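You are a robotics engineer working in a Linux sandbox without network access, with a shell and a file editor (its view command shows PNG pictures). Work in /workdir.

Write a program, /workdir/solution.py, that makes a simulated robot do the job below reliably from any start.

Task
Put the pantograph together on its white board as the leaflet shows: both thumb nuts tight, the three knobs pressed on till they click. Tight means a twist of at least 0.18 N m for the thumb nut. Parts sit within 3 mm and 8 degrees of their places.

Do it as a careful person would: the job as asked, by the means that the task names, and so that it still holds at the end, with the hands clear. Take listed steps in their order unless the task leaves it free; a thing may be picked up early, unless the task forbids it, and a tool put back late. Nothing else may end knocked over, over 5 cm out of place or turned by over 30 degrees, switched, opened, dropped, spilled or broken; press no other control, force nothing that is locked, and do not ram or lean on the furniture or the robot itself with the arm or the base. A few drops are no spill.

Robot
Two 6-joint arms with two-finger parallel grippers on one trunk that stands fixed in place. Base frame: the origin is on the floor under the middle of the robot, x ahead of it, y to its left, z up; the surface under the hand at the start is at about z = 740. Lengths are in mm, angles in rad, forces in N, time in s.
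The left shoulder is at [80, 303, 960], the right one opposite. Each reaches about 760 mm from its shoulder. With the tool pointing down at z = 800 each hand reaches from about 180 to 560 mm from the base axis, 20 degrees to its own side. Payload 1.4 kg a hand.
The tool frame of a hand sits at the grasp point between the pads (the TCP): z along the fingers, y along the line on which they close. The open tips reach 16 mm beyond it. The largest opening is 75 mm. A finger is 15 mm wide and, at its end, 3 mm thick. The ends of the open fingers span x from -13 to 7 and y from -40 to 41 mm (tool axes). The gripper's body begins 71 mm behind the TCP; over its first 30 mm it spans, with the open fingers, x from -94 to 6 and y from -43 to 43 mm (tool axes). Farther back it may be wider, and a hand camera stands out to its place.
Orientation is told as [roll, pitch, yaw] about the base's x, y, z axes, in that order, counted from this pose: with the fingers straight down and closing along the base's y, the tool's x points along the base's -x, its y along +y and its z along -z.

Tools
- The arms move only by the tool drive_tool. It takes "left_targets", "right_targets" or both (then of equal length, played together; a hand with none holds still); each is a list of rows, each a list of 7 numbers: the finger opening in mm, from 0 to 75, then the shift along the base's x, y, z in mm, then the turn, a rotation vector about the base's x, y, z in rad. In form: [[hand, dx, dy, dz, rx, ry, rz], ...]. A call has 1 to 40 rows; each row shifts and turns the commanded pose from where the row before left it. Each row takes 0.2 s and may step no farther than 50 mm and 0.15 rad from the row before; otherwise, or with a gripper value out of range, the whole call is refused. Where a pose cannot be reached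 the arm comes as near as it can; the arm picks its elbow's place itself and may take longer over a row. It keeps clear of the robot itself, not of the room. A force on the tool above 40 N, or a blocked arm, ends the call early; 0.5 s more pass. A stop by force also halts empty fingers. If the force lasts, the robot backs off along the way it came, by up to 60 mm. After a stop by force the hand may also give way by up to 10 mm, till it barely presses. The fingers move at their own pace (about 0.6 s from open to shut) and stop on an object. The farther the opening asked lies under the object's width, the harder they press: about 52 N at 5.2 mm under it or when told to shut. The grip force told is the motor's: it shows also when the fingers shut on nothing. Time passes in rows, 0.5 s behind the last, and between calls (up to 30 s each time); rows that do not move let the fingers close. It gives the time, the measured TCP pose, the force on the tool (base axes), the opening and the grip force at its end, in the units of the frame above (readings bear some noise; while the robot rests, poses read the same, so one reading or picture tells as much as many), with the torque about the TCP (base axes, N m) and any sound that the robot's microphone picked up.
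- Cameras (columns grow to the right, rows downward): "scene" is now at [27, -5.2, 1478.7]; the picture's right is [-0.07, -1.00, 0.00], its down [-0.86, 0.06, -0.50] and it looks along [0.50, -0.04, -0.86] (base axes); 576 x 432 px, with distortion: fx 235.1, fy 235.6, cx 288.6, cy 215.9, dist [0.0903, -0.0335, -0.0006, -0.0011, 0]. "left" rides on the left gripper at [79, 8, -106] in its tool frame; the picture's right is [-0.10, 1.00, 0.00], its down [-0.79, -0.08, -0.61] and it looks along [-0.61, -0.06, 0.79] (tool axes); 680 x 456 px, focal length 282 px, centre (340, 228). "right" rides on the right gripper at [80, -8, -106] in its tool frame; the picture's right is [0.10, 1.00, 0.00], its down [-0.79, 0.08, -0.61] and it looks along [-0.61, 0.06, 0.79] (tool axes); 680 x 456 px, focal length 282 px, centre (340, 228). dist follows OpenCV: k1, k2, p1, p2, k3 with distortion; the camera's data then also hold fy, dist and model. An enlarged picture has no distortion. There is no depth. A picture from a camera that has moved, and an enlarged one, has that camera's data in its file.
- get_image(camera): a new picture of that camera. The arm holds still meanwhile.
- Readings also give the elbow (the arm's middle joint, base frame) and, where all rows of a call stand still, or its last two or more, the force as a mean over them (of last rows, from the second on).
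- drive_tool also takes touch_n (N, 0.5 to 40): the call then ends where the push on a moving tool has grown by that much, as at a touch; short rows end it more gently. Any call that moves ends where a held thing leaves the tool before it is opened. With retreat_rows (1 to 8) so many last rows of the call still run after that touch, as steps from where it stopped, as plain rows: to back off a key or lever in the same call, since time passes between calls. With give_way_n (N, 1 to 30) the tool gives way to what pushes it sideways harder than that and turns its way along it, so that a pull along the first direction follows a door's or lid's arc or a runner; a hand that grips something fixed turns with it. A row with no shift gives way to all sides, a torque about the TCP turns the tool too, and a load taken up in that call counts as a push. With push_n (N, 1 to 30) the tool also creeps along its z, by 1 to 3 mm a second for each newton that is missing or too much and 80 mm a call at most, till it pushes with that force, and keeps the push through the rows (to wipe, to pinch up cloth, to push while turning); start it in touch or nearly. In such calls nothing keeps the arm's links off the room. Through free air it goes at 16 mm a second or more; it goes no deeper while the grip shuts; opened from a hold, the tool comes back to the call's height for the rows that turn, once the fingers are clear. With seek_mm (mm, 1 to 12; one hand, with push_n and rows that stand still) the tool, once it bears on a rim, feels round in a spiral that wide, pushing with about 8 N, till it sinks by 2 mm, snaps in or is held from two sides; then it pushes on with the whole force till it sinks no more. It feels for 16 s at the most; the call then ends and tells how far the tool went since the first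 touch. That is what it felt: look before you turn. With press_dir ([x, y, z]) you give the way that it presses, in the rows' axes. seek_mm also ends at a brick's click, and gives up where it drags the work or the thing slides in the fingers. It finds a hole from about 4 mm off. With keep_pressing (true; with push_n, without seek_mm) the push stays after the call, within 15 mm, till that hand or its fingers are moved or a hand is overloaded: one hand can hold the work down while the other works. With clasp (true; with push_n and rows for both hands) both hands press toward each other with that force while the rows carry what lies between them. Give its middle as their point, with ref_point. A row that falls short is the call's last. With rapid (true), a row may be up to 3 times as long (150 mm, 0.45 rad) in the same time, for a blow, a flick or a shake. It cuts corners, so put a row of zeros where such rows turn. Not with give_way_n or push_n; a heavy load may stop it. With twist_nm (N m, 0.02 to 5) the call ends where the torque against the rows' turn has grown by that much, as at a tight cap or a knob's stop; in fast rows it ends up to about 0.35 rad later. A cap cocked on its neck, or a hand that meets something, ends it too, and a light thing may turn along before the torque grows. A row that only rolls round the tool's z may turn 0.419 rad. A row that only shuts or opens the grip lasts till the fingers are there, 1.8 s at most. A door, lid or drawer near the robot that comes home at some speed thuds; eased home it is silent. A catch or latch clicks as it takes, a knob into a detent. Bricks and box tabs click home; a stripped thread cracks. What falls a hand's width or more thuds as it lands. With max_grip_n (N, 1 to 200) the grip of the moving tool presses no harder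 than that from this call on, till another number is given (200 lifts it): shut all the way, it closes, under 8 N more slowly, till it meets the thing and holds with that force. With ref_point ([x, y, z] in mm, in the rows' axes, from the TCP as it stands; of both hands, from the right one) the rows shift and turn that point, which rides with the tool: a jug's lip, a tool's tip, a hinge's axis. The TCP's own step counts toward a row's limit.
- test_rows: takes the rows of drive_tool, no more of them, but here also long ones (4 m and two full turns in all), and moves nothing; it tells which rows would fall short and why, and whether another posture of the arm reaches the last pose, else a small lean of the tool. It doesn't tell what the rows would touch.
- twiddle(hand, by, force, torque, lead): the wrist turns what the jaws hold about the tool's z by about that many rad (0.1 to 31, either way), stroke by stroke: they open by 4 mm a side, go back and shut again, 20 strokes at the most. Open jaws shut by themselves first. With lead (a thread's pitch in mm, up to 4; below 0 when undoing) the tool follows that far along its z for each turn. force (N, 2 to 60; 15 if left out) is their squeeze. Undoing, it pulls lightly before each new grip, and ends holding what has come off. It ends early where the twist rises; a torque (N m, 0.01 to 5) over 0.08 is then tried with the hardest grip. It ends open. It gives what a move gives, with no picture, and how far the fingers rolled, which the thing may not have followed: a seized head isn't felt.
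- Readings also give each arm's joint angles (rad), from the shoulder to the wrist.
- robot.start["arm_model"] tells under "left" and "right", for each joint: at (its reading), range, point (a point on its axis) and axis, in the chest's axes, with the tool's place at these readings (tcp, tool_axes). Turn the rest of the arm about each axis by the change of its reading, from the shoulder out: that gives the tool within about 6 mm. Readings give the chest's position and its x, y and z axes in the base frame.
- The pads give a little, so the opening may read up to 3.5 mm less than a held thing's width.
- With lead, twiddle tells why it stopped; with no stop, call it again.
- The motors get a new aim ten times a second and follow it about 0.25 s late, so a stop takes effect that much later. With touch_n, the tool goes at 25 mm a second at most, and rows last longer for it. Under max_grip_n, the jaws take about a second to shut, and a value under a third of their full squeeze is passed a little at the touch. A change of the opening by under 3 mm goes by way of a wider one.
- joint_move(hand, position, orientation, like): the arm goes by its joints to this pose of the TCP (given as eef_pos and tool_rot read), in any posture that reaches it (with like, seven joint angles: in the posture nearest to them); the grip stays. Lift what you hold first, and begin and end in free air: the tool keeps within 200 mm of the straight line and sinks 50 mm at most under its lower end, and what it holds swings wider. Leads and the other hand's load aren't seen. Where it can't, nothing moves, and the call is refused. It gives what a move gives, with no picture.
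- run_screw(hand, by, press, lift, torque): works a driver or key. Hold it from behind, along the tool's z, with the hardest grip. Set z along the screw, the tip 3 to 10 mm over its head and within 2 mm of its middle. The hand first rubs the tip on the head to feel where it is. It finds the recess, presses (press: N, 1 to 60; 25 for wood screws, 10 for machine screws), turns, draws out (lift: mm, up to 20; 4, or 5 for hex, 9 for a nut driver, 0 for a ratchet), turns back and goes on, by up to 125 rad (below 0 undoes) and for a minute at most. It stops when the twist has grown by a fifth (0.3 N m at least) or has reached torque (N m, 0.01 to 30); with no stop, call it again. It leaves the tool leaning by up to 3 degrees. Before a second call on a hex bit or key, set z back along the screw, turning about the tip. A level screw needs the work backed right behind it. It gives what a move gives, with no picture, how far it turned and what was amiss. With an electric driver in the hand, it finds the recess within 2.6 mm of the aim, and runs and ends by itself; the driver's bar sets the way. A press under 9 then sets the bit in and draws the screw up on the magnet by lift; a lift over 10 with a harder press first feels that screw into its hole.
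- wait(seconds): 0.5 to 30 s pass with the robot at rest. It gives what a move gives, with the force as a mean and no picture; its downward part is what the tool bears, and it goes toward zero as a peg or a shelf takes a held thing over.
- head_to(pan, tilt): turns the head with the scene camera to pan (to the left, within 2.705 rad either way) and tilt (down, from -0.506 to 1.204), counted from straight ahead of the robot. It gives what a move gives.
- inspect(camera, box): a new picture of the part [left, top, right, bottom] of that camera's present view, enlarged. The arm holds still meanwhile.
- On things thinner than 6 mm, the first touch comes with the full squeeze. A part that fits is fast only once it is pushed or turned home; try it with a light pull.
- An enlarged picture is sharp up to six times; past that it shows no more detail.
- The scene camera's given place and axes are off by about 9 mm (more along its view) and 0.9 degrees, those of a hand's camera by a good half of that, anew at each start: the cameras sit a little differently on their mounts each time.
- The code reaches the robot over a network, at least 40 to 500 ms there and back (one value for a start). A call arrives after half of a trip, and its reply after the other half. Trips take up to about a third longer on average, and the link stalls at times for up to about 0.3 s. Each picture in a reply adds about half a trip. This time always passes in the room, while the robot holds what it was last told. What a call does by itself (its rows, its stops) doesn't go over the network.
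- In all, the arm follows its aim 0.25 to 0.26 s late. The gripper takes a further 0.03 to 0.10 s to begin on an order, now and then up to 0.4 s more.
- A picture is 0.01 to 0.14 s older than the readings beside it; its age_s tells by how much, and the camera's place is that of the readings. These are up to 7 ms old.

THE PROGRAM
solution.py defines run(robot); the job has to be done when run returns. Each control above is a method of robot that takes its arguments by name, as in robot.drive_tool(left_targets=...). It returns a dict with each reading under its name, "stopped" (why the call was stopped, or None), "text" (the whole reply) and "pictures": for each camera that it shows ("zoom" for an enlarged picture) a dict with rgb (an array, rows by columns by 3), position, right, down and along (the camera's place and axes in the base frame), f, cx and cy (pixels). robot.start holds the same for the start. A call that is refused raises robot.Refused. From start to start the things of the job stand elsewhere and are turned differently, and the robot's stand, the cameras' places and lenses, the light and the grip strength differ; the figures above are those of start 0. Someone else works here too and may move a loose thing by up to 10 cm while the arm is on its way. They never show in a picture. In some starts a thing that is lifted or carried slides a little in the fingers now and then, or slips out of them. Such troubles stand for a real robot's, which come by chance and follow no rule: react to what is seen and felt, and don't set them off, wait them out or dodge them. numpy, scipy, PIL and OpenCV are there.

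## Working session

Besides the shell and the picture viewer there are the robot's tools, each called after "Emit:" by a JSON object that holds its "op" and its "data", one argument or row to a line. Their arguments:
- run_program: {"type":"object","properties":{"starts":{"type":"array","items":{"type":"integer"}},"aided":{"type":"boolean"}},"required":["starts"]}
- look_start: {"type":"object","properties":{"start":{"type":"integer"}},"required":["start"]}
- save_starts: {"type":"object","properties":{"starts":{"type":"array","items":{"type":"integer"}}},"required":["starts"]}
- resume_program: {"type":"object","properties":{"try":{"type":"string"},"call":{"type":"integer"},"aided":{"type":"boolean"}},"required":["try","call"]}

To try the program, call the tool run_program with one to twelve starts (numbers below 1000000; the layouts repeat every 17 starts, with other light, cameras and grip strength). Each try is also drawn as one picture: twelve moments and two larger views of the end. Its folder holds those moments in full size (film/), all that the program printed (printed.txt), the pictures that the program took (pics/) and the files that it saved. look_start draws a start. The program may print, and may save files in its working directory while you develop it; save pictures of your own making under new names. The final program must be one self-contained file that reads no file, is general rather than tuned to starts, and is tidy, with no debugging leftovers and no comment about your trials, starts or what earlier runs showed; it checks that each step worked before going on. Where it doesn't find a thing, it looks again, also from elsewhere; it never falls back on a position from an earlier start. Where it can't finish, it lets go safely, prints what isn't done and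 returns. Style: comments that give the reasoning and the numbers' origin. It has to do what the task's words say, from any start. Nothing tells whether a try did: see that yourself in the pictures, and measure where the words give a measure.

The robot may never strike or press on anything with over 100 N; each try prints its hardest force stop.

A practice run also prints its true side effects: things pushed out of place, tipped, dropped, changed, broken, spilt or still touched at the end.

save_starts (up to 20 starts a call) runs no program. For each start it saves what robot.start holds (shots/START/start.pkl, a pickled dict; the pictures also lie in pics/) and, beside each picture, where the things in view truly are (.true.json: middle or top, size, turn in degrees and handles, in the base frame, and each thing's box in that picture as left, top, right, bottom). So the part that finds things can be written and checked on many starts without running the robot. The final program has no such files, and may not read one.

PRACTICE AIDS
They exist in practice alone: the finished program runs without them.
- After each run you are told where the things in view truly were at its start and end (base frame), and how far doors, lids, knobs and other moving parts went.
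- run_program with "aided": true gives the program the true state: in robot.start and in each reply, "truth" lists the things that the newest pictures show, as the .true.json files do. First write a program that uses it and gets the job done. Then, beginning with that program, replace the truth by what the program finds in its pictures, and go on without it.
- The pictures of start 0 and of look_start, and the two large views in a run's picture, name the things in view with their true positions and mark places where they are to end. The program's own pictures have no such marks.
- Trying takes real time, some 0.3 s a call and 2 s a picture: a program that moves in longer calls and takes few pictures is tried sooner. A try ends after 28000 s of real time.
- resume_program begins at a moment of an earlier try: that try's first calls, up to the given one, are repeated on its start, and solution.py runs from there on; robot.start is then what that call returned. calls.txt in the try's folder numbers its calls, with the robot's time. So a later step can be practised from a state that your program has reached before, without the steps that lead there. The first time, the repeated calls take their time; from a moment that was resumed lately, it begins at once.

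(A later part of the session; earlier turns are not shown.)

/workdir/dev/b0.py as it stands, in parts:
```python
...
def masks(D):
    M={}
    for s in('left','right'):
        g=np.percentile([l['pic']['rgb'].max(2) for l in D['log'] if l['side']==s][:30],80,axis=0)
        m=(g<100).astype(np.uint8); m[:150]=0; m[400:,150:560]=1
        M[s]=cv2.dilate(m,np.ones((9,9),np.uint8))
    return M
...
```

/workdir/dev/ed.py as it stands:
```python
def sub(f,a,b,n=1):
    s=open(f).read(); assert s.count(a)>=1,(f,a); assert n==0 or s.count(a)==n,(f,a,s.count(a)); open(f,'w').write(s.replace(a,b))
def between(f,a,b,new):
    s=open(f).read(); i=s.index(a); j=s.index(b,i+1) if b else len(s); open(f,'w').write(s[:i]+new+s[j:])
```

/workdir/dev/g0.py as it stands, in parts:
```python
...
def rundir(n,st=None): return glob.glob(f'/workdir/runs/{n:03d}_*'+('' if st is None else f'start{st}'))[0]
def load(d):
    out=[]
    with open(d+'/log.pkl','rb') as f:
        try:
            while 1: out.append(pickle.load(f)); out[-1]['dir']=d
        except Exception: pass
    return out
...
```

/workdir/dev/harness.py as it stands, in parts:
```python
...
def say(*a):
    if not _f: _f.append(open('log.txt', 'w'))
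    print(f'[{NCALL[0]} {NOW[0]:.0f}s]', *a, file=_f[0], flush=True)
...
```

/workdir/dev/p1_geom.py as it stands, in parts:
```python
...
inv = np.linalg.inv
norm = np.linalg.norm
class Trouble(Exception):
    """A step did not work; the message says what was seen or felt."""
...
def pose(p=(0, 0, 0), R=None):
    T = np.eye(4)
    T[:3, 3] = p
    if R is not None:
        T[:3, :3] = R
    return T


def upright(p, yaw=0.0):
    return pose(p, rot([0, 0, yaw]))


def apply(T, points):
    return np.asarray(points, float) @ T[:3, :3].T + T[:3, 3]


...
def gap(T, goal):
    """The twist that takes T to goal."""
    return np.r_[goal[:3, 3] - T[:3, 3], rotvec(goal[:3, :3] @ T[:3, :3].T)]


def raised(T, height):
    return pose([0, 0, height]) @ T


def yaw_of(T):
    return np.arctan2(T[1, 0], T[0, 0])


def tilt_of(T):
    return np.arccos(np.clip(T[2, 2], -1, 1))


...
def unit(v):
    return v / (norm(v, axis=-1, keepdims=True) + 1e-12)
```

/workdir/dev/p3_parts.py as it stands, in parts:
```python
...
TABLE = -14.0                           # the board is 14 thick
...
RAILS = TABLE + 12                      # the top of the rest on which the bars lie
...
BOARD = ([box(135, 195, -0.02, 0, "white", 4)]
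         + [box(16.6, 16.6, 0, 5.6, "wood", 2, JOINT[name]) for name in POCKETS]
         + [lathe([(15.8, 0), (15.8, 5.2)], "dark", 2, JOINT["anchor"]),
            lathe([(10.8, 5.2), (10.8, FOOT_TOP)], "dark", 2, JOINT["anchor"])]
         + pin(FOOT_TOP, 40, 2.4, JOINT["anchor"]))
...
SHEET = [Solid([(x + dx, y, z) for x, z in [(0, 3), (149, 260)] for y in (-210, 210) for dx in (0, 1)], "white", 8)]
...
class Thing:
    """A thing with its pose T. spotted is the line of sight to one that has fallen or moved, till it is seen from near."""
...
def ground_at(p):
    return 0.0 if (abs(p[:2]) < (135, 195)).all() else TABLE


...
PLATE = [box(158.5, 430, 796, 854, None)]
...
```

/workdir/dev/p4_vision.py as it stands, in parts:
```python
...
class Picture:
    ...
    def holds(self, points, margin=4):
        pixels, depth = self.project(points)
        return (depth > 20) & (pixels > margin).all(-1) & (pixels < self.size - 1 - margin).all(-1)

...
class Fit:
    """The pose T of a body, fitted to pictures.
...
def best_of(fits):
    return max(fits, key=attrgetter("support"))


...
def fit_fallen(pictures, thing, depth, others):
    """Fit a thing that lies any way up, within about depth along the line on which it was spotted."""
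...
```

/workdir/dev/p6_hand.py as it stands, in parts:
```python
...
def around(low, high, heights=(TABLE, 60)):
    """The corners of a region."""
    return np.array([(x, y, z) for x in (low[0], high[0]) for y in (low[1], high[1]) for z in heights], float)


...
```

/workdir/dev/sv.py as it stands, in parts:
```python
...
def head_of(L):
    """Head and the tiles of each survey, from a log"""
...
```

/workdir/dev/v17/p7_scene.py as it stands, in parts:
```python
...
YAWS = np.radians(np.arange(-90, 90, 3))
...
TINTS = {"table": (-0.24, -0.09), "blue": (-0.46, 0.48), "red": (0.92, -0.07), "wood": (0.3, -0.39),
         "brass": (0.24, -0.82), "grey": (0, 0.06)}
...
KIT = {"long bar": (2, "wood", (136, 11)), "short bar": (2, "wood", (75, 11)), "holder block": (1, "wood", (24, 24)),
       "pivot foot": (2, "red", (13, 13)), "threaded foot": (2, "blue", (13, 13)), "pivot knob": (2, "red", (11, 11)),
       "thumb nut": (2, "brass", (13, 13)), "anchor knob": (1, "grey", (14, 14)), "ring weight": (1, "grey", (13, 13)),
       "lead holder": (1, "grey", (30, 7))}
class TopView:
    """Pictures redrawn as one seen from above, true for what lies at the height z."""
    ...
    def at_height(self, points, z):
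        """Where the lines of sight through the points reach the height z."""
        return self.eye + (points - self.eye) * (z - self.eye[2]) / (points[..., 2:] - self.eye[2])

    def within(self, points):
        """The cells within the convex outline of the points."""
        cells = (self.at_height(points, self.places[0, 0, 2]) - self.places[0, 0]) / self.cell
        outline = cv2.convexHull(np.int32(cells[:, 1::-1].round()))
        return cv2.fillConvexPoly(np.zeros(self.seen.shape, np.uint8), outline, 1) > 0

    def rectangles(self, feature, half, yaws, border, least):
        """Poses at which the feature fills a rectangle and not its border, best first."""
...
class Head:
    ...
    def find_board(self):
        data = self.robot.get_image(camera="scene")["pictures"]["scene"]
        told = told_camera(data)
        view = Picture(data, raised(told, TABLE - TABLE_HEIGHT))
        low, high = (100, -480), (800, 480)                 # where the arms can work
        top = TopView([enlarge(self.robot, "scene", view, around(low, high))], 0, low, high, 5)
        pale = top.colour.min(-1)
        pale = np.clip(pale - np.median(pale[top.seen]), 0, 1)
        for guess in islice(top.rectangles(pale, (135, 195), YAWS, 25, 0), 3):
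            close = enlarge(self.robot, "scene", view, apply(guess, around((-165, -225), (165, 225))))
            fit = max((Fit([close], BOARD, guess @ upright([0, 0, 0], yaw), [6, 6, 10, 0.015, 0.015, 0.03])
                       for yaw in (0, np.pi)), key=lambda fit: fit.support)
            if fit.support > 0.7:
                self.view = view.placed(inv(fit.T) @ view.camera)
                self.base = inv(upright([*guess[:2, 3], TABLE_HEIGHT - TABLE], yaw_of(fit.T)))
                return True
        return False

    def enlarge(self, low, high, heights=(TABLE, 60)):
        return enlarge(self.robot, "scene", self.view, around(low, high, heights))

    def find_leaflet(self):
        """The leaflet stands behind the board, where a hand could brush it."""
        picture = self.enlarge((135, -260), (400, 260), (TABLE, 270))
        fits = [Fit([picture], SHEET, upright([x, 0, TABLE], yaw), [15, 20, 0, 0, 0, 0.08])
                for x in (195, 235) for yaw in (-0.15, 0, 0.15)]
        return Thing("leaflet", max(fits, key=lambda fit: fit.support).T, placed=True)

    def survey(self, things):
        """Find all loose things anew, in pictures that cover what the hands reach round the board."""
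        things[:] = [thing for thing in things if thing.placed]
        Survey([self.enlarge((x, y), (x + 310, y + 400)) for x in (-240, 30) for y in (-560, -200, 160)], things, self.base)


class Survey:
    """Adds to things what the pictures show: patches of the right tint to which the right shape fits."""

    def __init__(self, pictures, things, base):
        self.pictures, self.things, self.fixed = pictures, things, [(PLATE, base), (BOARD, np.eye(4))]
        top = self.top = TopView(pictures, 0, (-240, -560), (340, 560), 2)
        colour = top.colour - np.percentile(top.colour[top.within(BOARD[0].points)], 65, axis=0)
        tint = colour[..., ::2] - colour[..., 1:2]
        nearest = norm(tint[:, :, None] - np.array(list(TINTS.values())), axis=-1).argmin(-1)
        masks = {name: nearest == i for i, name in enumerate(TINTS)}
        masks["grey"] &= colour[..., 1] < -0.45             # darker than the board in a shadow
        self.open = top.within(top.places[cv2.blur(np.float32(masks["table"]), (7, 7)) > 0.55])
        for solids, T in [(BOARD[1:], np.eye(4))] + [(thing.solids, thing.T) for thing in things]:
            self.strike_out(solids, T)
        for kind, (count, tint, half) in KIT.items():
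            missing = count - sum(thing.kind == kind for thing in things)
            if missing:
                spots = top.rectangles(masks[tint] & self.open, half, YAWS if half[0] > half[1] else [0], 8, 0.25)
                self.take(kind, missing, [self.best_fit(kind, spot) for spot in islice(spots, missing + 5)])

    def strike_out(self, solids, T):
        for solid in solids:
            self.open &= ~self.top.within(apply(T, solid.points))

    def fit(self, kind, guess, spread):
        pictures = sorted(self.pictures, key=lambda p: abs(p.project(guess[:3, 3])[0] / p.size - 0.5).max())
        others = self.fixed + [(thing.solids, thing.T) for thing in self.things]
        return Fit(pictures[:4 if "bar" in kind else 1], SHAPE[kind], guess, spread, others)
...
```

```bash
cd /workdir/dev; cat p9*.py pa*.py ck.py harness.py
```

```text
# ---------------------------------------------------------------------------------------------
# Handling one thing
# ---------------------------------------------------------------------------------------------

THREAD_PITCH = 1.25     # the posts are M8
TIGHT = 0.45            # N m: twice the 0.18 that is asked, and the wrist's friction, which shows in the reading


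class Worker(Hand):
    """A hand that picks things up, fits them, presses and turns them."""

    def sees(self, thing, T):
        """Whether the thing is clear of the robot's plate for the camera of a tool at T."""
        return not hidden(thing.T[None, :3, 3], (T @ self.mount)[:3, 3], [(PLATE, pose([12, 0, 0]) @ self.base)])[0]

    def sight(self, thing, doubt):
        """Look at a loose thing. A small miss is put down to the arm, which is less sure than the survey."""
        yaw = 0 if thing.turns == ROUND else 0.25 * doubt / thing.points[:, 0].max()
        fit = Fit(self.close_up(self.view(), thing, thing.T, 3 * doubt), thing.solids, thing.T,
                  [doubt, doubt, 0.6 * doubt, 0.004, 0.004, yaw], self.bodies(thing))
        miss = gap(thing.T, fit.T)
        say('sight',thing.kind,round(fit.support,2),fit.count,mm(miss))
        if fit.support < 0.55 or norm(miss[:3]) > 4 * doubt:
            raise Trouble(f"the {thing.kind} is not where it was")
        self.drift -= miss[:3]
        thing.T = moved(thing.T, miss * [0, 0, 0, 0, 0, 1])

    def pick(self, thing, grasp):
        width, tips = HOLD[thing.kind]
        self.opening = width + GAPE
        look = self.lenient(self.aloft(thing.T @ grasp @ pose([0, 0, -40])))
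        while not self.sees(thing, look):
            look = pose([10, 0, 0]) @ look
        self.travel(look)
        # Steel is hard to tell from afar, so the lead holder is first found by its block.
        blocks = [other for other in self.things if "block" in other.kind and norm(gap(other.T, thing.T)[:2]) < 5]
        self.sight((blocks + [thing])[0], 6)
        clear = thing.points[:, 2].max() - tips + 12
        self.shift(self.joints_for(raised(thing.T @ grasp, clear)), 1.5)
        if self.sees(thing, self.T):
            self.sight(thing, 2)
        above = self.joints_for(raised(thing.T @ grasp, clear))
        if norm(self.aside(above)[:2]) > 2.5:
            self.shift(above, 1.5)
        left = self.lower(thing.T @ grasp)
        say('at grasp',mm(gap(thing.T@grasp,self.T)))
        if left > 4:
            raise Trouble(f"the fingers stopped {left:.0f} mm too high at the {thing.kind}")
        self.grip(0)
        if not width - 5 < self.width < width + 2:
            raise Trouble(f"the fingers closed to {self.width} mm on the {thing.kind}")
        self.held, self.in_hand, self.source = thing, inv(self.T) @ thing.T, (thing.T, grasp)
        self.in_hand[1, 3] = 0      # the fingers have centred it
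        self.rise(50 if blocks else 20)

    def measure(self, free=True):
        """See how the thing lies in the fingers, in which it may slide at any time. Returns the pictures."""
        thing, view = self.held, self.view()
        self.fix(view, free)
        T = self.T @ self.in_hand
        pictures, fits = self.close_up(view, thing, T, 16), []
        for doubt in (1.5, 5):
            spread = spread_about(T, self.T @ pose([0, 0, PINCH]), [doubt, 0.6, doubt, 0.015, 0.02 * doubt, 0.008])
            if "foot" in thing.kind:    # held by its round pin, it can also spin
                spread = np.c_[spread, np.r_[0, 0, 0, T[:3, 2] * 0.05 * doubt]]
            fits.append(Fit(pictures, thing.solids, T, spread, self.bodies(thing)))
            if fits[-1].support > 0.8:
                break
        fit = max(fits, key=lambda fit: fit.support + 0.08 * (fit is fits[0]))
        say('measure',[round(float(f.support),2) for f in fits],fit.count,mm(gap(self.in_hand,inv(self.T)@fit.T)),self.width)
        if fit.support < 0.45:
            raise Trouble(f"the {thing.kind} is not seen in the fingers")
        self.in_hand = inv(self.T) @ fit.T
        return pictures

    def tool_for(self, target, grasp):
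        """The pose of the tool that brings what it holds to target, turned as near to the grasp as may be."""
        off = yaw_of(grasp @ self.in_hand)
        if self.held.turns != ROUND:
            off -= wrap(off, 2 * np.pi / self.held.turns)
        return target @ upright([0, 0, 0], off) @ inv(self.in_hand)

    def target(self, step, seats, pictures):
        """The step's place, moved to where its pins or its hole are seen: the feet have play in their pockets."""
        points, shifts = [], []
        for joint in [joint for joint in step.joints if joint in seats or joint == "anchor"]:
            points.append(np.r_[JOINT[joint], step.T[2, 3] + step.entry])
            shifts.append(np.zeros(3))
            if joint in seats:
                seat, home = seats[joint]
                spread = [0.7, 0.7, 0.2, 0.004, 0.004, 0.5 / seat.points[:, 0].max()]
                fit = Fit(pictures, seat.solids, seat.T, spread, self.bodies(seat))
                seat.T = fit.T if fit.support > 0.5 else seat.T
                shifts[-1] = apply(seat.T @ inv(home), points[-1]) - points[-1]
                say('  seat',joint,round(fit.support,2),fit.count,shifts[-1])
        if not points:
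            return step.T
        arms = points - np.mean(points, 0)
        yaw = np.cross(arms, shifts)[:, 2].sum() / ((arms ** 2).sum() + 1)
        shift = np.mean(shifts, 0) + np.cross([0, 0, yaw], step.T[:3, 3] - np.mean(points, 0))
        return moved(step.T, np.r_[shift[:2], 0, 0, 0, yaw])

    def put(self, step, grasp, seats):
        """Line the thing up over its pins or its hole and lower it; if it catches, feel round, or try anew."""
        self.travel(self.model(self.hover(raised(self.tool_for(step.T, grasp), step.entry), 19))[0])
        for _ in range(4):
            for allowed in (0, 0.9, 1.1, 1.3):
                goal = self.tool_for(self.target(step, seats, self.measure()), grasp)
                above = self.hover(raised(goal, step.entry), 11)
                say('aside',mm(self.aside(above)))
                if norm(self.aside(above)[:2]) < allowed:
                    break
                self.shift(above, 0.7)
            self.lower(raised(goal, step.entry - 5), entry=5)
            for radius in (0, 3, 5):
                if radius:
                    self.wiggle(radius, 0.006 * radius)
                self.lower(raised(goal, step.slack - 1), force=3)
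                self.measure(free=False)
                left = gap(step.T, self.T @ self.in_hand)[2]
                say('sits',radius,mm(gap(step.T, self.T @ self.in_hand)),self.reading('wrist_force'))
                if left < step.slack + 2:
                    return
            self.relax()
            self.rise(step.entry - left + 19)
        raise Trouble(f"the {step.kind} stays {left:.0f} mm above its place")

    def set_down(self, place, grasp):
        self.travel(self.lenient(raised(self.tool_for(place, grasp), 50 if self.held.kind == "lead holder" else 14)))
        self.fix(self.view())
        self.lower(self.lenient(raised(self.tool_for(place, grasp), -2)))
        self.release()

    def release(self):
        self.relax()
        self.held.T, self.held = self.T @ self.in_hand, None
        self.grip(self.width + GAPE)
        self.rise(30)

    def look_at(self, thing, T):
        """Fit a thing that should be at about the pose T on the board; returns how far it is off."""
        view = self.view()
        self.fix(view)
        tilt = 0.25 / thing.points[:, 0].max()
        fit = Fit(self.close_up(view, thing, T, 10), thing.solids, T,
                  [1.5, 1.5, 2.5, tilt, tilt, 0 if thing.turns == ROUND else 0.03], self.bodies(thing))
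        say('check',thing.kind,round(fit.support,2),fit.count,mm(gap(T,fit.T)))
        if fit.support < 0.5:
            raise Trouble(f"the {thing.kind} is not seen where it was put")
        thing.T = fit.T

    def press(self, clicks):
        """Push the knob in the fingers down, ever harder, till one more click than these is heard."""
        q = self.q
        for force in range(8, 25, 4):       # it takes about 5 N, and friction swallows 3
            self.drive(np.linspace(self.aim, q + self.bearing_down(q, force), 4)[1:])
            say('press',force,self.reading('wrist_force'),self.clicks-clicks)
            if self.clicks > clicks:
                return
        print(f"No click was heard from the {self.held.kind}, pressed with {force} N.")

    def sweep(self, planner, grasp):
        """The widest run of yaws through which this grasp can turn the planner's nut clockwise."""
        p = planner.thing.T[:3, 3]
        yaws = self.bearing(p) + np.linspace(1.75, -1.75, 26)
        tools = np.array([upright(p, yaw) @ grasp for yaw in yaws])
        able = (self.margin(raised(tools, 25)) > 0.12) & (self.roughly(tools)[:, 2] > 0.65)
        able &= planner.crowding(np.array([apply(tool, planner.points) for tool in tools])) < np.inf
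        run = max(np.split(np.arange(len(yaws)), np.flatnonzero(np.diff(able)) + 1), key=lambda run: able[run].sum())
        return yaws[run[able[run]]]

    def swing(self, p, grasp, yaws, force=0.0, **options):
        """Turn the grasp about the upright through p. The wrist's own axis lies beside the fingers."""
        aims = [self.joints_for(upright(p, yaw) @ grasp) for yaw in yaws]
        return self.drive([aim + self.bearing_down(aim, force) for aim in aims], **options)

    def stroke(self, nut, grasp, yaws):
        """Grip the nut, turn it and let go; returns whether it got tight.

        The hand bears down all the while, so that the foot stays in the pocket that keeps it from turning.
        """
        p, tight = nut.T[:3, 3], False
        self.lower(upright(p, yaws[0]) @ grasp, within=1.5)
        g=gap(upright(p, yaws[0]) @ grasp,self.T)[:3]
        self.grip(0)
        if abs(self.width - HOLD[nut.kind][0] + 1.5) > 3.5:
            raise Trouble(f"the fingers closed to {self.width} mm on the nut")
        if not self.swing(p, grasp, yaws[1:], 3, twist_nm=0.2):
            yaw = yaws.mean() + wrap(yaw_of(self.T @ inv(grasp)) - yaws.mean())
            M=[round(yaw-yaws[0],2)]
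            while yaw > yaws[-1] - 0.1 and not tight and not self.lost():
                self.swing(p, grasp, [yaw - 0.03, yaw - 0.06], 3)
                yaw, tight = yaw - 0.06, self.reading("moment")[2] > TIGHT
                M.append(self.reading('moment')[2])
            say('  twist',np.array(M)*100,(self.q-self.aim)*1e3)
        say('stroke',g,(self.T@inv(grasp))[:3,3]-p,self.reading('moment')*100,self.reading('wrist_force'),self.width)
        self.relax()
        self.grip(HOLD[nut.kind][0] + GAPE)
        return tight

    def lost(self):
        return self.width < 2

    def tighten(self, nut, step, grasp, yaws):
        self.opening = HOLD[nut.kind][0] + GAPE
        self.travel(raised(upright(nut.T[:3, 3], yaws[0]) @ grasp, 25))
        self.look_at(nut, upright(nut.T[:3, 3]))
        self.shift(self.joints_for(raised(upright(nut.T[:3, 3], yaws[0]) @ grasp, 20)), 1.5)
        advance = THREAD_PITCH * np.ptp(yaws) / (2 * np.pi)
        for count in range(int(gap(step.T, nut.T)[2] / advance) + 8):
            if self.stroke(nut, grasp, yaws):
                self.rise(30)
                self.look_at(nut, upright(nut.T[:3, 3]))
                if gap(step.T, nut.T)[2] > 2:
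                    raise Trouble("the nut went stiff above the bar")
                return
            nut.T = raised(nut.T, -advance)
            self.swing(nut.T[:3, 3] + [0, 0, 7], grasp, yaws[::-1])
            self.trim(self.aim)
            if count % 4 == 0:
                self.look_at(nut, upright(nut.T[:3, 3]))
                say('nut z',gap(step.T, nut.T)[:3])
        raise Trouble("the nut turns and turns without getting tight")


# ---------------------------------------------------------------------------------------------
# The job
# ---------------------------------------------------------------------------------------------

class Step:
    """One part of the leaflet: its joints, its height there, and the height at which it meets them.

    It slides down to slack above its place; the rest takes turning or pressing.
    """

    def __init__(self, kind, joints, z, meets, slack=0.0):
        self.kind, self.joints, self.entry, self.slack = kind, joints.split(), meets - z, slack
        first, last = JOINT[self.joints[0]], JOINT[self.joints[-1]]
        self.T = upright([*(first + last) / 2, z], np.arctan2(*(last - first)[::-1]))
        self.name = f"{kind} ({', '.join(self.joints)})"

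    def holds(self, thing, slack):
        """Whether the thing sits in this place, within a little less than the task's 3 mm and 8 degrees."""
        miss = gap(self.T, thing.T)[:3]
        miss[2] -= np.clip(miss[2], 0, slack)
        yaw = 0 if thing.turns == ROUND else wrap(yaw_of(thing.T) - yaw_of(self.T), 2 * np.pi / thing.turns)
        return norm(miss) < 2.9 and np.hypot(tilt_of(thing.T), yaw) < 0.12


STEPS = [Step("pivot foot", "far", 0, 5.6), Step("pivot foot", "near", 0, 5.6),
         Step("threaded foot", "left", 0, 5.6), Step("threaded foot", "right", 0, 5.6),
         Step("long bar", "anchor left far", FOOT_TOP, 49.5), Step("short bar", "near right", FOOT_TOP, 49.5),
         Step("short bar", "near left", LOWER_TOP, 49.5), Step("long bar", "lead right far", LOWER_TOP, 49.5),
         Step("thumb nut", "left", UPPER_TOP, 50, 7.5), Step("thumb nut", "right", UPPER_TOP, 50, 7.5),
         Step("anchor knob", "anchor", LOWER_TOP, 40, 3), Step("pivot knob", "far", UPPER_TOP, 49, 3),
         Step("pivot knob", "near", UPPER_TOP, 49, 3),
         Step("lead holder", "lead", 0, UPPER_TOP), Step("ring weight", "lead", 58, 71)]


class Job:
    def __init__(self, robot):
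        self.robot, self.things, self.seats, self.head = robot, [], {}, None
        self.hands = [Worker(robot, side, self.things) for side in ("left", "right")]

    def make_way(self, hand=None):
        for other in self.hands:
            if other is not hand:
                other.park()

    def prepare(self):
        self.make_way()
        self.head = Head(self.robot)
        self.things.append(self.head.find_leaflet())
        self.head.survey(self.things)
        for hand in self.hands:
            self.make_way(hand)
            hand.calibrate(self.head.base)

    def let_go(self):
        """Put back what a hand still holds, and take both hands out of the way."""
        for hand in self.hands:
            if hand.held and not hand.lost():
                hand.set_down(*hand.source)
            hand.held = None
            if not hand.parked:
                hand.relax()
                hand.grip(max(hand.opening, min(hand.width + GAPE, 75)))
        self.make_way()

    def insist(self, action, *arguments):
        """Do something; after any trouble clear the hands, look at everything again and try anew."""
        for tries_left in range(5, -1, -1):
            try:
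                return action(*arguments)
            except Trouble as trouble:
                say('TROUBLE',trouble)
                if not tries_left:
                    raise
                print(f"Looking again: {trouble}.")
                self.let_go()
                self.head.survey(self.things)

    def fetch(self, step, thing):
        """Bring the thing to its place, by way of a stop if no one grasp does for both ends. Returns the hand."""
        stops = [upright([x, y, 0]) for x, y in [(6, 0), (-100, -75), (-100, 70), (-50, -160), (60, -140), (60, 140)]]
        if "bar" in step.kind:
            stops = [upright([6 - 0.77 * s, 0.64 * s, LOWER_TOP], yaw_of(step.T)) for s in (0, 13, 26)]
        while True:
            hand, first, last, place = Planner(thing, self.things).plan(self.hands, step.T, stops, 1)
            say('PLAN',step.name,hand.side,thing.T[:3,3],place[:3,3],round(np.arcsin((first[:3,2]@np.cross(first[:3,1],[0,0,1]))),2),hand.roughly(thing.T@first)[[2,5]],hand.roughly(place@last)[[2,5]])
            self.make_way(hand)
            hand.pick(thing, first)
            if place is step.T:
                hand.put(step, last, self.seats)
                return hand
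            hand.set_down(place, last)
            hand.look_at(thing, upright([*thing.T[:2, 3], place[2, 3]], yaw_of(thing.T)))
            stops = []

    def place(self, step):
        loose = [thing for thing in self.things if thing.kind == step.kind and not thing.placed]
        if not loose:
            raise Trouble(f"no loose {step.kind} is to be seen")
        thing = min(loose, key=lambda thing: norm(thing.centre - step.T[:3, 3]))
        clicks = {hand: hand.clicks for hand in self.hands}
        hand = self.fetch(step, thing)
        if "knob" in step.kind:
            hand.press(clicks[hand])
        hand.release()
        slack = step.slack if "nut" in step.kind else 0
        hand.look_at(thing, raised(step.T, slack))
        if not step.holds(thing, slack):
            raise Trouble(f"the {step.kind} is seen {norm(gap(step.T, thing.T)[:3]):.0f} mm off its place, or askew")
        thing.placed = True
        return thing

    def tighten(self, step, nut):
        """Tighten a nut with the hand and the lean that give the longest strokes."""
        planner, options = Planner(nut, self.things), []
        for hand in self.hands:
            for grasp, lean in zip(planner.grasps[:, 0], planner.leans):
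                if 0.2 < lean < 0.55:
                    yaws = hand.sweep(planner, grasp)
                    options.append((len(yaws) - 12 * lean - 2 * hand.parked, hand, grasp, yaws))
        _, hand, grasp, yaws = max(options, key=itemgetter(0))
        say('TIGHTEN',hand.side,round(np.arccos(-grasp[2,2]),2),len(yaws))
        if len(yaws) < 5:
            raise Trouble("no hand has room to turn the nut")
        self.make_way(hand)
        hand.tighten(nut, step, grasp, yaws)

    def do(self, step):
        thing = self.insist(self.place, step)
        if "nut" in step.kind:
            self.insist(self.tighten, step, thing)
        for joint in step.joints:
            if "foot" in step.kind or joint == "lead":
                self.seats[joint] = thing, step.T


def run(robot):
    job, remaining = Job(robot), list(STEPS)
    try:
        job.prepare()
        while remaining:
            save(job,len(STEPS)-len(remaining))
            job.do(remaining[0])
            remaining.pop(0)
        print("The pantograph is put together.")
    except (Trouble, robot.Refused) as trouble:
        say('GIVE UP',trouble)
        print(f"Stopped: {trouble}. Not done: {'; '.join(step.name for step in remaining)}.")
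    job.let_go()
    final(job)

def save(job,i):
    st=dict(i=i,n=NCALL[0],things=[(t.kind,t.T,t.placed) for t in job.things],hands=[{k:v for k,v in h.__dict__.items() if k not in('robot','things','chain','held')} for h in job.hands],view=job.head.view.__dict__,base=job.head.base,start=job.robot.start)
    pickle.dump(st,open(f'state{i}.pkl','wb')); say('STATE',i)
def restore(robot,f):
    st=pickle.load(open(f,'rb')); robot.start=st['start']; job=Job(robot); NCALL[0]=st['n']
    for k,T,p in st['things']: job.things.append(Thing(k,T)); job.things[-1].placed=p
    for h,d in zip(job.hands,st['hands']): h.__dict__.update(d)
    for s in STEPS[:st['i']]:
        t=min((t for t in job.things if t.kind==s.kind),key=lambda t:norm(gap(t.T,s.T)[:3]))
        for j in s.joints:
            if 'foot' in s.kind or j=='lead': job.seats[j]=t,s.T
    job.head=Head.__new__(Head); job.head.robot=robot; job.head.base=job.hands[0].told_base; job.head.view=Picture.__new__(Picture); job.head.view.__dict__.update(st['view'])
    return job,st['i']
def final(job):
    if job.head:
        for lo,hi in(((-140,-200),(140,200)),((-140,-200),(40,20)),((-140,-20),(140,200))):
            p=job.head.enlarge(lo,hi); keep(what='final',pic=_pic(p),truth=TRUTH[0],base=job.head.base)
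RESUME=None
_run0=run
def run(robot):
    if not RESUME: return _run0(robot)
    job,i0=restore(robot,RESUME)
    for i in ORDER or range(i0,len(STEPS)):
        save(job,i); job.do(STEPS[i])
    job.let_go(); final(job)


# ---- development harness ----
import pickle, time, sys, traceback
np.set_printoptions(precision=1, suppress=True, linewidth=200)
LOG = []; _f = []; NCALL = [0]; NOW = [0]; PICNO = {}; TRUTH = [None]
def say(*a):
    if not _f: _f.append(open('log.txt', 'w'))
    print(f'[{NCALL[0]} {NOW[0]:.0f}s]', *a, file=_f[0], flush=True)
def keep(**k):
    with open('log.pkl', 'ab') as f: pickle.dump(dict(n=NCALL[0], **k), f)
class Spy:
    def __init__(s, robot): s._r = robot; s.start = robot.start; s.Refused = robot.Refused; keep(what='start', start={k: v for k, v in robot.start.items()})
    def __getattr__(s, name):
        f = getattr(s._r, name)
        def g(**k):
            r = f(**k); NCALL[0] += 1; NOW[0] = r.get('t', NOW[0])
            for c, p in (r.get('pictures') or {}).items(): p['no'] = (NCALL[0], c); cv2.imwrite(f'p{NCALL[0]:04d}.png', np.ascontiguousarray(p['rgb'][..., ::-1]))
            if r.get('truth'): TRUTH[0] = r['truth']
            keep(what='call', name=name, args=k, r={a: ({c: {x: y for x, y in p.items() if x != 'rgb'} for c, p in v.items()} if a == 'pictures' else v) for a, v in r.items()})
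            if r.get('stopped'): say('STOP', r['stopped'])
            if r.get('heard'): say('SOUND', name, r['heard'])
            if 'out of reach' in r['text']: say('SHORT', r['text'].split('out of reach')[1].split('\n')[0][35:])
            return r
        return g
_pi = Picture.__init__
def _p(s, data, camera): _pi(s, data, camera); s.no = data.get('no')
Picture.__init__ = _p
def _name(solids):
    for k, v in list(SHAPE.items()) + [('BOARD', BOARD), ('PALM', PALM), (-1, FINGERS[-1]), (1, FINGERS[1])]:
        if v is solids: return k
def _pic(p): return dict(no=p.no, f=p.f, centre=p.centre, camera=p.camera.copy())
_fi = Fit.__init__
def _ff(s, pictures, solids, guess, spread, others=()):
    _fi(s, pictures, solids, guess, spread, others)
    keep(what='fit', kind=_name(solids), pics=[_pic(p) for p in pictures], guess=guess, spread=spread, others=[(_name(a), T) for a, T in others], T=s.T, support=s.support, count=s.count, doubt=s.doubt, by=sys._getframe(1).f_code.co_name)
Fit.__init__ = _ff
def mm(t): return np.asarray(t) * [1, 1, 1, 1e3, 1e3, 1e3]
_le = Arm.learn
def _l(s, seen, cov):
    a = gap(s.T, seen); _le(s, seen, cov); keep(what='learn', side=s.side, q=s.q, seen=seen, cov=cov, miss=a, local=s.local, errors=s.errors, base=s.told_base, mount=s.mount)
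Arm.learn = _l
_run = run
def run(robot):
    t = time.time(); c = time.process_time()
    try: _run(Spy(robot))
    except Exception: say(traceback.format_exc()); print(traceback.format_exc()[-300:])
    say('real', time.time() - t, 'cpu', time.process_time() - c)
```

```bash
cd /workdir/dev; cat sv.py g0.py u.py ed.py; ls /workdir; ls /workdir/runs 2>/dev/null | tail -3; df -h /workdir | tail -1
```

```text
from g0 import *
import g0
def head_of(L):
    """Head and the tiles of each survey, from a log"""
    calls={e['n']:e for e in L if e['what']=='call'}; d=L[0]['dir']
    F=max([e for e in L if e['what']=='fit' and e['kind']=='BOARD' and e['n']<12],key=lambda e:e['support'])
    cam=inv(F['T'])@F['pics'][0]['camera']; base=inv(upright([*F['guess'][:2,3],754],yaw_of(F['T'])))
    ns=[n for n,e in calls.items() if e['name']=='inspect' and e['args']['camera']=='scene']
    def pic(n):
        p=calls[n]['r']['pictures']['zoom']; return getpic(d,dict(no=p['no'],f=p['f'],centre=np.array([p['cx'],p['cy']])-.5,camera=cam))
    return base,pic,ns,calls
import pickle,glob,sys,os
os.environ['OMP_NUM_THREADS']='1'
for f in sorted(glob.glob('/workdir/dev/p[0-9a-f]_*.py')): exec(compile(open(f).read(),f,'exec'))
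from u import mont
from PIL import Image
np.set_printoptions(precision=1,suppress=True,linewidth=220)
def mm(t): return np.asarray(t)*[1,1,1,1e3,1e3,1e3]
def rundir(n,st=None): return glob.glob(f'/workdir/runs/{n:03d}_*'+('' if st is None else f'start{st}'))[0]
def load(d):
    out=[]
    with open(d+'/log.pkl','rb') as f:
        try:
            while 1: out.append(pickle.load(f)); out[-1]['dir']=d
        except Exception: pass
    return out
def getpic(d,m):
    p=Picture(dict(rgb=np.array(Image.open((glob.glob(f"{d}/p{m['no'][0]:04d}.png")+[f"{d}/pics/{m['no'][0]:03d}_{m['no'][1]}.png"])[0]).convert('RGB')),f=m['f'],cx=m['centre'][0]+.5,cy=m['centre'][1]+.5),m['camera']); return p
def named(k): return {**SHAPE,'BOARD':BOARD,'PALM':PALM,**FINGERS}[k]
def refit(e,**kw):
    a=dict(pictures=[getpic(e['dir'],m) for m in e['pics']],solids=named(e['kind']),guess=e['guess'],spread=e['spread'],others=[(named(k),T) for k,T in e['others'] if k is not None]); a.update(kw)
    return Fit(**a)
def draw(fit,k=0,gam=.7):
    e=fit.edges[k]; im=(255*(e.picture.rgb/255)**gam).astype(np.uint8); o=sum(len(x.points) for x in fit.edges[:k])
    for u,g in zip(e.linear(fit.T)[0],fit.found[o:]): cv2.circle(im,tuple(int(v*16) for v in u),16,(0,255,0) if g else (255,0,255),-1,cv2.LINE_AA,4)
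    return im
def show(es,cols=4,sc=.55,out='/tmp/m1.png',k=0):
    ims=[];ns=[]
    for e in es:
        F=refit(e); ims.append(draw(F,min(k,len(F.edges)-1)) if F.support else getpic(e['dir'],e['pics'][0]).rgb); ns.append(f"{e['dir'].split('start')[-1]}:{e['n']} {e['by']} {e['kind']} {F.support:.2f}")
    mont(ims,cols,out,sc,ns)
def shape_fit(build,g0,sd,views,iters=5,reaches=(14,9,5,3,3,3,3,3)):
    g0=np.array(g0,float);sd=np.array(sd,float);g=g0.copy();fits=[None]*len(views)
    for it in range(iters):
        H=np.eye(len(g));b=-(g-g0)/sd; cache={}
        for vi,(pics,guess,spread,others,*ex) in enumerate(views):
            key=tuple(ex)
            if key not in cache: cache[key]=(build(g,*ex),[build(g+np.eye(len(g))[k]*.02,*ex) for k in range(len(g))])
            S,Sd=cache[key]
            if fits[vi] is None: F=fits[vi]=Fit(pics,S,guess,spread,others)
            F=fits[vi]; F.edges=[Edges(p,S,F.T,others) for p in pics]; F.count=0; F.finely()
            reach=reaches[it]
            off,wo,G=(np.concatenate(c) for c in zip(*(e.search(F.T,reach) for e in F.edges)))
            P=np.vstack([e.points for e in F.edges]);N=np.vstack([e.normals for e in F.edges])
            sup=lambda S:np.array([(N@s.points.T).max(1)-(N*P).sum(1) for s in S])
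            s0=sup(S); own=(abs(s0)+np.array([np.maximum((P@s.faces[:,:3].T+s.faces[:,3]).max(1),0) for s in S])).argmin(0); r=np.arange(len(P))
            k=norm(G[:,:3],axis=1)
            B=np.array([(sup(x)-s0)[own,r]/.02 for x in Sd]).T*k[:,None]*sd; A=G@F.spread
            w=wo/(1+(off/(reach/4))**2)/.7**2
            Haa=A.T@(A*w[:,None])+np.eye(A.shape[1]); Hba=B.T@(A*w[:,None]); K=Hba@inv(Haa)
            H+=B.T@(B*w[:,None])-K@Hba.T; b+=B.T@(w*off)-K@(A.T@(w*off)-F.x)
        if it<iters-1: g+=np.linalg.solve(H,b)*sd
    return g,np.sqrt(np.diag(inv(H)))*sd,fits
import numpy as np,cv2
from PIL import Image
def mont(ims,cols,out='/tmp/m.png',sc=1,names=None):
    ims=[cv2.resize(np.ascontiguousarray(i),None,fx=sc,fy=sc,interpolation=cv2.INTER_AREA if sc<1 else cv2.INTER_CUBIC) for i in ims]
    h=max(i.shape[0] for i in ims);w=max(i.shape[1] for i in ims)
    M=np.zeros((h*((len(ims)+cols-1)//cols),w*cols,3),np.uint8)
    for k,i in enumerate(ims):
        if names: cv2.putText(i,str(names[k]),(3,14),0,.5,(255,255,0),1)
        M[k//cols*h:k//cols*h+i.shape[0],k%cols*w:k%cols*w+i.shape[1]]=i
    Image.fromarray(M).save(out)
def sub(f,a,b,n=1):
    s=open(f).read(); assert s.count(a)>=1,(f,a); assert n==0 or s.count(a)==n,(f,a,s.count(a)); open(f,'w').write(s.replace(a,b))
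def between(f,a,b,new):
    s=open(f).read(); i=s.index(a); j=s.index(b,i+1) if b else len(s); open(f,'w').write(s[:i]+new+s[j:])
dev
mont.py
pics
runs
shots
solution.py
start0
017_start7
017_start8
017_start9
/dev/vda        252G  5.1G   77G   7% /
```

```bash
cd /workdir/dev; cat > t.py <<'E'
from g0 import *
import collections
for d in sorted(glob.glob('/workdir/runs/01[0-7]_start*')):
    if not os.path.isdir(d) or not os.path.exists(d+'/log.pkl'): continue
    L=load(d); pos=collections.defaultdict(list); out=[]
    held=False
    for e in L:
        if e['what']=='call':
            r=e['r']
            if e['name']=='drive_tool':
                k=[k for k in e['args'] if 'targets' in k][0]
                if e['args'][k][0][0]==0: held=True
            for t in r.get('truth') or []:
                p=t.get('middle') or t.get('top')
                if p is not None: pos[t['name']].append((e['n'],np.array(p,float),held))
    b=[k for k in pos if 'board' in k]
    early=[(k,v[i][0],(v[i][1]-v[0][1]).round().tolist()) for k,v in pos.items() for i in range(1,len(v)) if not v[i][2] and norm(v[i][1]-v[i-1][1])>3][:2]
    print(d.split('/')[-1],[(k,round(max(norm(x[1]-pos[k][0][1]) for x in pos[k]),1)) for k in b],early)
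print(list(pos))
E
python3 t.py 2>&1 | cut -c1-200 | tail -32
```

```text
010_start0 [] []
010_start3 [] []
011_start0 [] []
011_start1 [] []
011_start12 [] []
011_start14 [] []
012_start12 [] []
012_start14 [] []
013_start11 [] []
014_start0 [] []
015_start0 [] []
016_start0 [] []
017_start0 [] []
017_start1 [] []
017_start10 [] []
017_start11 [] []
017_start12 [] []
017_start14 [] []
017_start16 [] []
017_start5 [] []
017_start6 [] []
017_start7 [] []
017_start8 [] []
017_start9 [] []
[]
```

```bash
cd /workdir/dev; cat > t2.py <<'E'
from g0 import *
L=load(rundir(17,5)); t=L[0]['start']['truth']; print(t[0]); print([x['name'] for x in t])
E
python3 t2.py | cut -c1-900; ls /workdir/runs/017_start5 | grep -v '^p0\|^p1\|state'
```

```text
{'name': 'threaded foot', 'centre': [355.0, -338.0, 765.0], 'size': [22.0, 22.0, 50.0], 'yaw': -62.0, 'tilt': 0, 'foot_top_z': [740.0, 790.0]}
['threaded foot', 'threaded foot', 'pivot foot', 'pivot foot', 'long bar', 'short bar', 'long bar', 'short bar', 'lead holder', 'ring weight', 'thumb nut', 'thumb nut', 'pivot knob', 'pivot knob', 'anchor knob', 'bar rest']
calls.txt
drives.pkl
film
film.png
log.pkl
log.txt
pics
printed.txt
solution.py
```

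```bash
cd /workdir/dev; cat > t.py <<'E'
from g0 import *
for d in sorted(glob.glob('/workdir/runs/01[0-7]_start*')):
    if not os.path.isdir(d) or not os.path.exists(d+'/log.pkl'): continue
    L=load(d); T0=L[0]['start'].get('truth') or []; seen=set(); names=set(); out=[]
    for e in L:
        if e['what']=='call':
            for t in e['r'].get('truth') or []:
                names.add(t['name']); c=np.array(t.get('centre',[0,0,0])); same=[np.array(x['centre']) for x in T0 if x['name']==t['name'] and 'centre' in x]
                if same and 4<min(norm(c-s) for s in same)<110 and min(abs(c-s)[2] for s in same)<2 and t['name'] not in seen: seen.add(t['name']); out.append((e['n'],round(e['r'].get('t',0)),t['name'],c.tolist(),round(min(norm(c-s) for s in same))))
    if out: print(d.split('/')[-1],out)
print(names)
E
python3 t.py 2>&1 | cut -c1-260 | tail -32; python3 - <<'E'
import sys; sys.path.insert(0,'/workdir/dev')
from g0 import *
L=load(rundir(17,5)); t=L[0]['start']['truth']; print(t[-1])
E
```

```text
011_start1 [(129, 298, 'anchor knob', [417.0, -273.0, 749.0], 83)]
017_start1 [(854, 1809, 'anchor knob', [417.0, -193.0, 749.0], 6)]
017_start16 [(4, 0, 'short bar', [395.0, 521.0, 756.0], 104)]
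{'pantograph board', 'holder block', 'pivot knob', 'anchor knob', 'short bar', 'lead holder', 'long bar', 'ring weight', 'brass collar', 'threaded foot', 'pivot foot', 'thumb nut'}
{'name': 'bar rest', 'centre': [472.0, 414.0, 746.0], 'size': [200.0, 100.0, 12.0], 'yaw': -64.0, 'tilt': 0, 'foot_top_z': [740.0, 752.0]}
```

```bash
cd /workdir/dev; cat > t.py <<'E'
from g0 import *
for d in sorted(glob.glob('/workdir/runs/017_start*')):
    L=load(d); B=[];C=[]
    for e in L:
        if e['what']=='call':
            for t in e['r'].get('truth') or []:
                if 'board' in t['name']: B.append(t)
                if 'collar' in t['name']: C.append((e['n'],t))
    print(d[-7:],len(B),B and (B[0]['centre'],B[0]['yaw'],B[-1]['centre'],B[-1]['yaw']),C[-1:] if d.endswith(('5','6')) else len(C))
E
python3 t.py 2>&1 | cut -c1-300
```

```text
_start0 344 ([447.0, -60.0, 767.0], -90.0, [447.0, -60.0, 767.0], -90.0) 61
_start1 719 ([497.0, 40.0, 767.0], -90.0, [497.0, 40.0, 767.0], -90.0) 40
start10 659 ([447.0, 40.0, 767.0], -90.0, [447.0, 40.0, 767.0], -90.0) 19
start11 62 ([347.0, 90.0, 767.0], -90.0, [347.0, 90.0, 767.0], -90.0) 0
start12 659 ([347.0, 40.0, 767.0], -90.0, [347.0, 40.0, 767.0], -90.0) 22
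start14 254 ([347.0, -60.0, 767.0], -90.0, [347.0, -60.0, 767.0], -90.0) 82
start16 740 ([447.0, 90.0, 767.0], -90.0, [447.0, 90.0, 767.0], -90.0) []
_start5 691 ([447.0, 40.0, 767.0], -90.0, [447.0, 40.0, 767.0], -90.0) [(890, {'name': 'brass collar', 'centre': [367.0, 720.0, 744.0], 'size': [38.0, 38.0, 9.0], 'yaw': 63.0, 'tilt': 0, 'foot_top_z': [740.0, 749.0]})]
_start6 643 ([447.0, 40.0, 767.0], -90.0, [447.0, 40.0, 767.0], -90.0) [(13, {'name': 'brass collar', 'centre': [367.0, 720.0, 744.0], 'size': [38.0, 38.0, 9.0], 'yaw': 63.0, 'tilt': 0, 'foot_top_z': [740.0, 749.0]})]
_start7 686 ([347.0, 140.0, 767.0], -90.0, [347.0, 140.0, 767.0], -90.0) 0
_start8 266 ([347.0, -60.0, 767.0], -90.0, [347.0, -60.0, 767.0], -90.0) 31
_start9 56 ([347.0, -10.0, 767.0], -90.0, [347.0, -10.0, 767.0], -90.0) 48
```

```bash
cd /workdir/dev; cat > t.py <<'E'
from ed import *
f='p7_scene.py'
sub(f,'''            fit = max((Fit([close], BOARD, guess @ upright([0, 0, 0], yaw), [6, 6, 10, 0.015, 0.015, 0.03])
                       for yaw in (0, np.pi)), key=lambda fit: fit.support)''','''            fit = best_of(Fit([close], BOARD, guess @ upright([0, 0, 0], yaw), [6, 6, 10, 0.015, 0.015, 0.03])
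                          for yaw in (0, np.pi))''')
between(f,'    def enlarge(self, low',None,'''    def find_leaflet(self):
        """The leaflet stands behind the board, where a hand could brush it."""
        picture = enlarge(self.robot, "scene", self.view, around((135, -260), (400, 260), (TABLE, 270)))
        return Thing("leaflet", best_of(Fit([picture], SHEET, upright([x, 0, TABLE], yaw), [15, 20, 0, 0, 0, 0.08])
                                        for x in (195, 235) for yaw in (-0.15, 0, 0.15)).T)

    def survey(self, things):
        return Survey(self.robot, "scene", self.view, things, [(PLATE, self.base)])


class Survey:
    """Enlarged pictures, all by one camera, of what the hands reach round the board.

    Things are found in them as patches of the right tint to which the right shape fits.
    """
    LOW, HIGH = (-240, -560), (340, 560)

    def __init__(self, robot, name, view, things, own_bodies):
        self.things, self.fixed = things, [*own_bodies, (BOARD[1:], np.eye(4))]
        self.pictures = [enlarge(robot, name, view, around((x, y), (x + 310, y + 400)))
                         for x in (-240, 30) for y in (-560, -200, 160)]
        top = self.top = TopView(self.pictures, 0, self.LOW, self.HIGH, 2)
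        board = top.within(around((-138, -198), (138, 198), (TABLE, 0))) & top.seen
        if not board.any():
            raise Trouble(f"the {name} camera does not see the board, by which it judges colours")
        colour = top.colour - np.percentile(top.colour[board], 70, axis=0)
        tint = colour[..., ::2] - colour[..., 1:2]
        nearest = norm(tint[:, :, None] - np.array(list(TINTS.values())), axis=-1).argmin(-1)
        self.masks = {name: (nearest == i) & top.seen for i, name in enumerate(TINTS)}
        # The board is grey too, so on it a grey thing has to be darker than the 40 mm round it.
        self.masks["grey"] &= ~board | (cv2.morphologyEx(colour[..., 1], cv2.MORPH_BLACKHAT, np.ones((21, 21))) > 0.2)
        self.table = top.within(top.places[board | (cv2.blur(np.float32(self.masks["table"]), (7, 7)) > 0.55)])

    def others(self, thing):
        return self.fixed + [(other.solids, other.T) for other in self.things if other is not thing]

    def showing(self, thing):
        pictures = sorted(self.pictures, key=lambda p: (not p.holds(thing.centre, 45), -p.f * p.holds(thing.centre)))
        return pictures if "bar" in thing.kind else pictures[:1]

    def fit(self, thing, guess, spread):
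        return Fit(self.showing(thing), thing.solids, guess, spread, self.others(thing))

    def confirms(self, thing):
        """Whether the thing is still where it is thought to be."""
        fit = self.fit(thing, thing.T, [1.5, 1.5, 0.5, 0.01, 0.01, 0.01])
        if fit.support<.62: say('   confirm',thing.kind,round(fit.support,2),fit.count,gap(thing.T,fit.T)[:3])
        return fit.support > 0.55 and norm(gap(thing.T, fit.T)[:3]) < 5

    def fit_standing(self, thing):
        grounds, yaws, turn = [ground_at(thing.centre)], [0], 0
        if thing.turns == 2:
            grounds, yaws, turn = [RAILS] + grounds, [yaw_of(thing.T)], 0.02
        elif thing.turns == 4:
            yaws, turn = [-0.52, 0, 0.52], 0.25
        places = [(*self.top.at_height(thing.centre, z + thing.middle[2])[:2], z) for z in grounds]
        return best_of(self.fit(thing, upright(p, yaw), [4, 4, 0.5, 0, 0, turn]) for p in places for yaw in yaws)

    def candidates(self, kind, fallen):
        """The unknown things that look like one of this kind, the likeliest first."""
        count, tint, half = KIT[kind]
        unknown = self.table.copy()
        for solids, T in self.others(None):
            for solid in solids:
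                unknown &= ~self.top.within(apply(T, solid.points))
        mask, rated = self.masks[tint] & unknown, []
        for spot in islice(self.top.rectangles(mask, half, YAWS if half[0] > half[1] else [0], 8, 0.25), count + 7):
            thing = Thing(kind, spot)
            centre = self.top.at_height(spot[:3, 3], ground_at(spot[:3, 3]) + 10)
            thing.T = pose(centre - thing.centre) @ spot
            if fallen and kind != "holder block":
                thing.spotted = unit(centre - self.top.eye)
                fit = fit_fallen(self.showing(thing), thing, 15 if "bar" in kind else 3, self.others(thing))
            else:
                fit = self.fit_standing(thing)
            thing.T, score = fit.T, fit.support
            # The long edges of a bar fit a longer or a shorter one too; its tint has to fill it.
            area = self.top.within(apply(fit.T, thing.solids[0].points)) & unknown
            fill = mask[area].sum() / max(area.sum(), 1)
            if "bar" in kind:
                score *= (fill / 0.85) ** 3
            rated.append((score, thing))
            thing.dbg=(round(float(fit.support),2),round(float(fill),2),*thing.centre.round().astype(int).tolist(),round(float(tilt_of(thing.T)),2))
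        say('   cand',kind,[t.dbg for s,t in sorted(rated,key=itemgetter(0),reverse=True) if t.dbg[0]>.45])
        return [thing for score, thing in sorted(rated, key=itemgetter(0), reverse=True) if score > 0.58]

    def missing(self, kind):
        return KIT[kind][0] - sum(thing.kind == kind for thing in self.things)

    def complete(self, fallen):
        """Add to the things those of the kit that are missing from them."""
        for kind in KIT:
            blocks = [thing for thing in self.things if thing.kind == "holder block"]
            if kind == "lead holder" and self.missing(kind) and blocks:
                holder = Thing(kind, raised(blocks[0].T, 6))
                self.things += [holder] * self.confirms(holder)
            for thing in self.candidates(kind, fallen) if self.missing(kind) else []:
                if self.missing(kind) and all(norm(thing.centre - other.centre) > 15 for other in self.things):
                    self.things.append(thing)


''')
E
python3 t.py
cat > s1.py <<'E'
from sv import *
import time
class FR:
    def __init__(s,calls,d,ns): s.it=iter(ns); s.calls=calls; s.d=d
    def inspect(s,camera,box):
        n=next(s.it); p=dict(s.calls[n]['r']['pictures']['zoom']); p['rgb']=np.array(Image.open(f'{s.d}/p{n:04d}.png').convert('RGB')); return dict(pictures=dict(zoom=p))
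def survey_of(L,things,sl=None):
    base,pic,ns,calls=head_of(L); ns=[n for n in ns if n>=8][:6] if sl is None else ns[sl]
    return Survey(FR(calls,L[0]['dir'],ns),'scene',pic(ns[0]),things,[(PLATE,base)]),base,[t for n in ns for t in calls[n]['r'].get('truth') or []]
def leaflet(L): return Thing('leaflet',max([e for e in L if e['what']=='fit' and e['kind'] is None and e['n']<9],key=lambda e:e['support'])['T'])
def errs(things,base,truth):
    out=[]
    for t in things[1:]:
        c=apply(inv(base)@t.T,(t.points.min(0)+t.points.max(0))/2); s=[norm(c-x['centre']) for x in truth if x['name']==t.kind]
        if s and min(s)>25: out.append((t.kind,round(min(s))))
    return out
if __name__=='__main__':
  for st in map(int,sys.argv[2:]):
    L=load(rundir(17,st)); log=[]; g0.say=lambda *a: log.append(a)
    things=[leaflet(L)]; t=time.time(); S,base,truth=survey_of(L,things); S.complete(int(sys.argv[1]))
    print(st,len(things),errs(things,base,truth+L[0]['start']['truth']),round(time.time()-t),'s',[t.kind for t in things[1:] if not S.confirms(t)])
    print('   ',' | '.join(a[1].split()[0][:3]+a[1].split()[1][:1]+' '+' '.join(f'{int(c[0]*100)}/{int(c[1]*100)}' for c in a[2][:4]) if 'cand' in a[0] else str(a[1:3]) for a in log))
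E
(python3 s1.py 0 0 1 5 6 7 8 > /tmp/o1 2>&1 & python3 s1.py 0 9 10 11 12 14 16 > /tmp/o2 2>&1; wait); cat /tmp/o1 /tmp/o2 | cut -c1-420
```

```text
Traceback (most recent call last):
  File "/workdir/dev/s1.py", line 20, in <module>
    things=[leaflet(L)]; t=time.time(); S,base,truth=survey_of(L,things); S.complete(int(sys.argv[1]))
                                                                          ~~~~~~~~~~^^^^^^^^^^^^^^^^^^
  File "/workdir/dev/p7_scene.py", line 182, in complete
    self.things += [holder] * self.confirms(holder)
                   ~~~~~~~~~^~~~~~~~~~~~~~~~~~~~~~~
TypeError: can't multiply sequence by non-int of type 'numpy.bool'
Traceback (most recent call last):
  File "/workdir/dev/s1.py", line 20, in <module>
    things=[leaflet(L)]; t=time.time(); S,base,truth=survey_of(L,things); S.complete(int(sys.argv[1]))
                                                                          ~~~~~~~~~~^^^^^^^^^^^^^^^^^^
  File "/workdir/dev/p7_scene.py", line 182, in complete
    self.things += [holder] * self.confirms(holder)
                   ~~~~~~~~~^~~~~~~~~~~~~~~~~~~~~~~
TypeError: can't multiply sequence by non-int of type 'numpy.bool'
```

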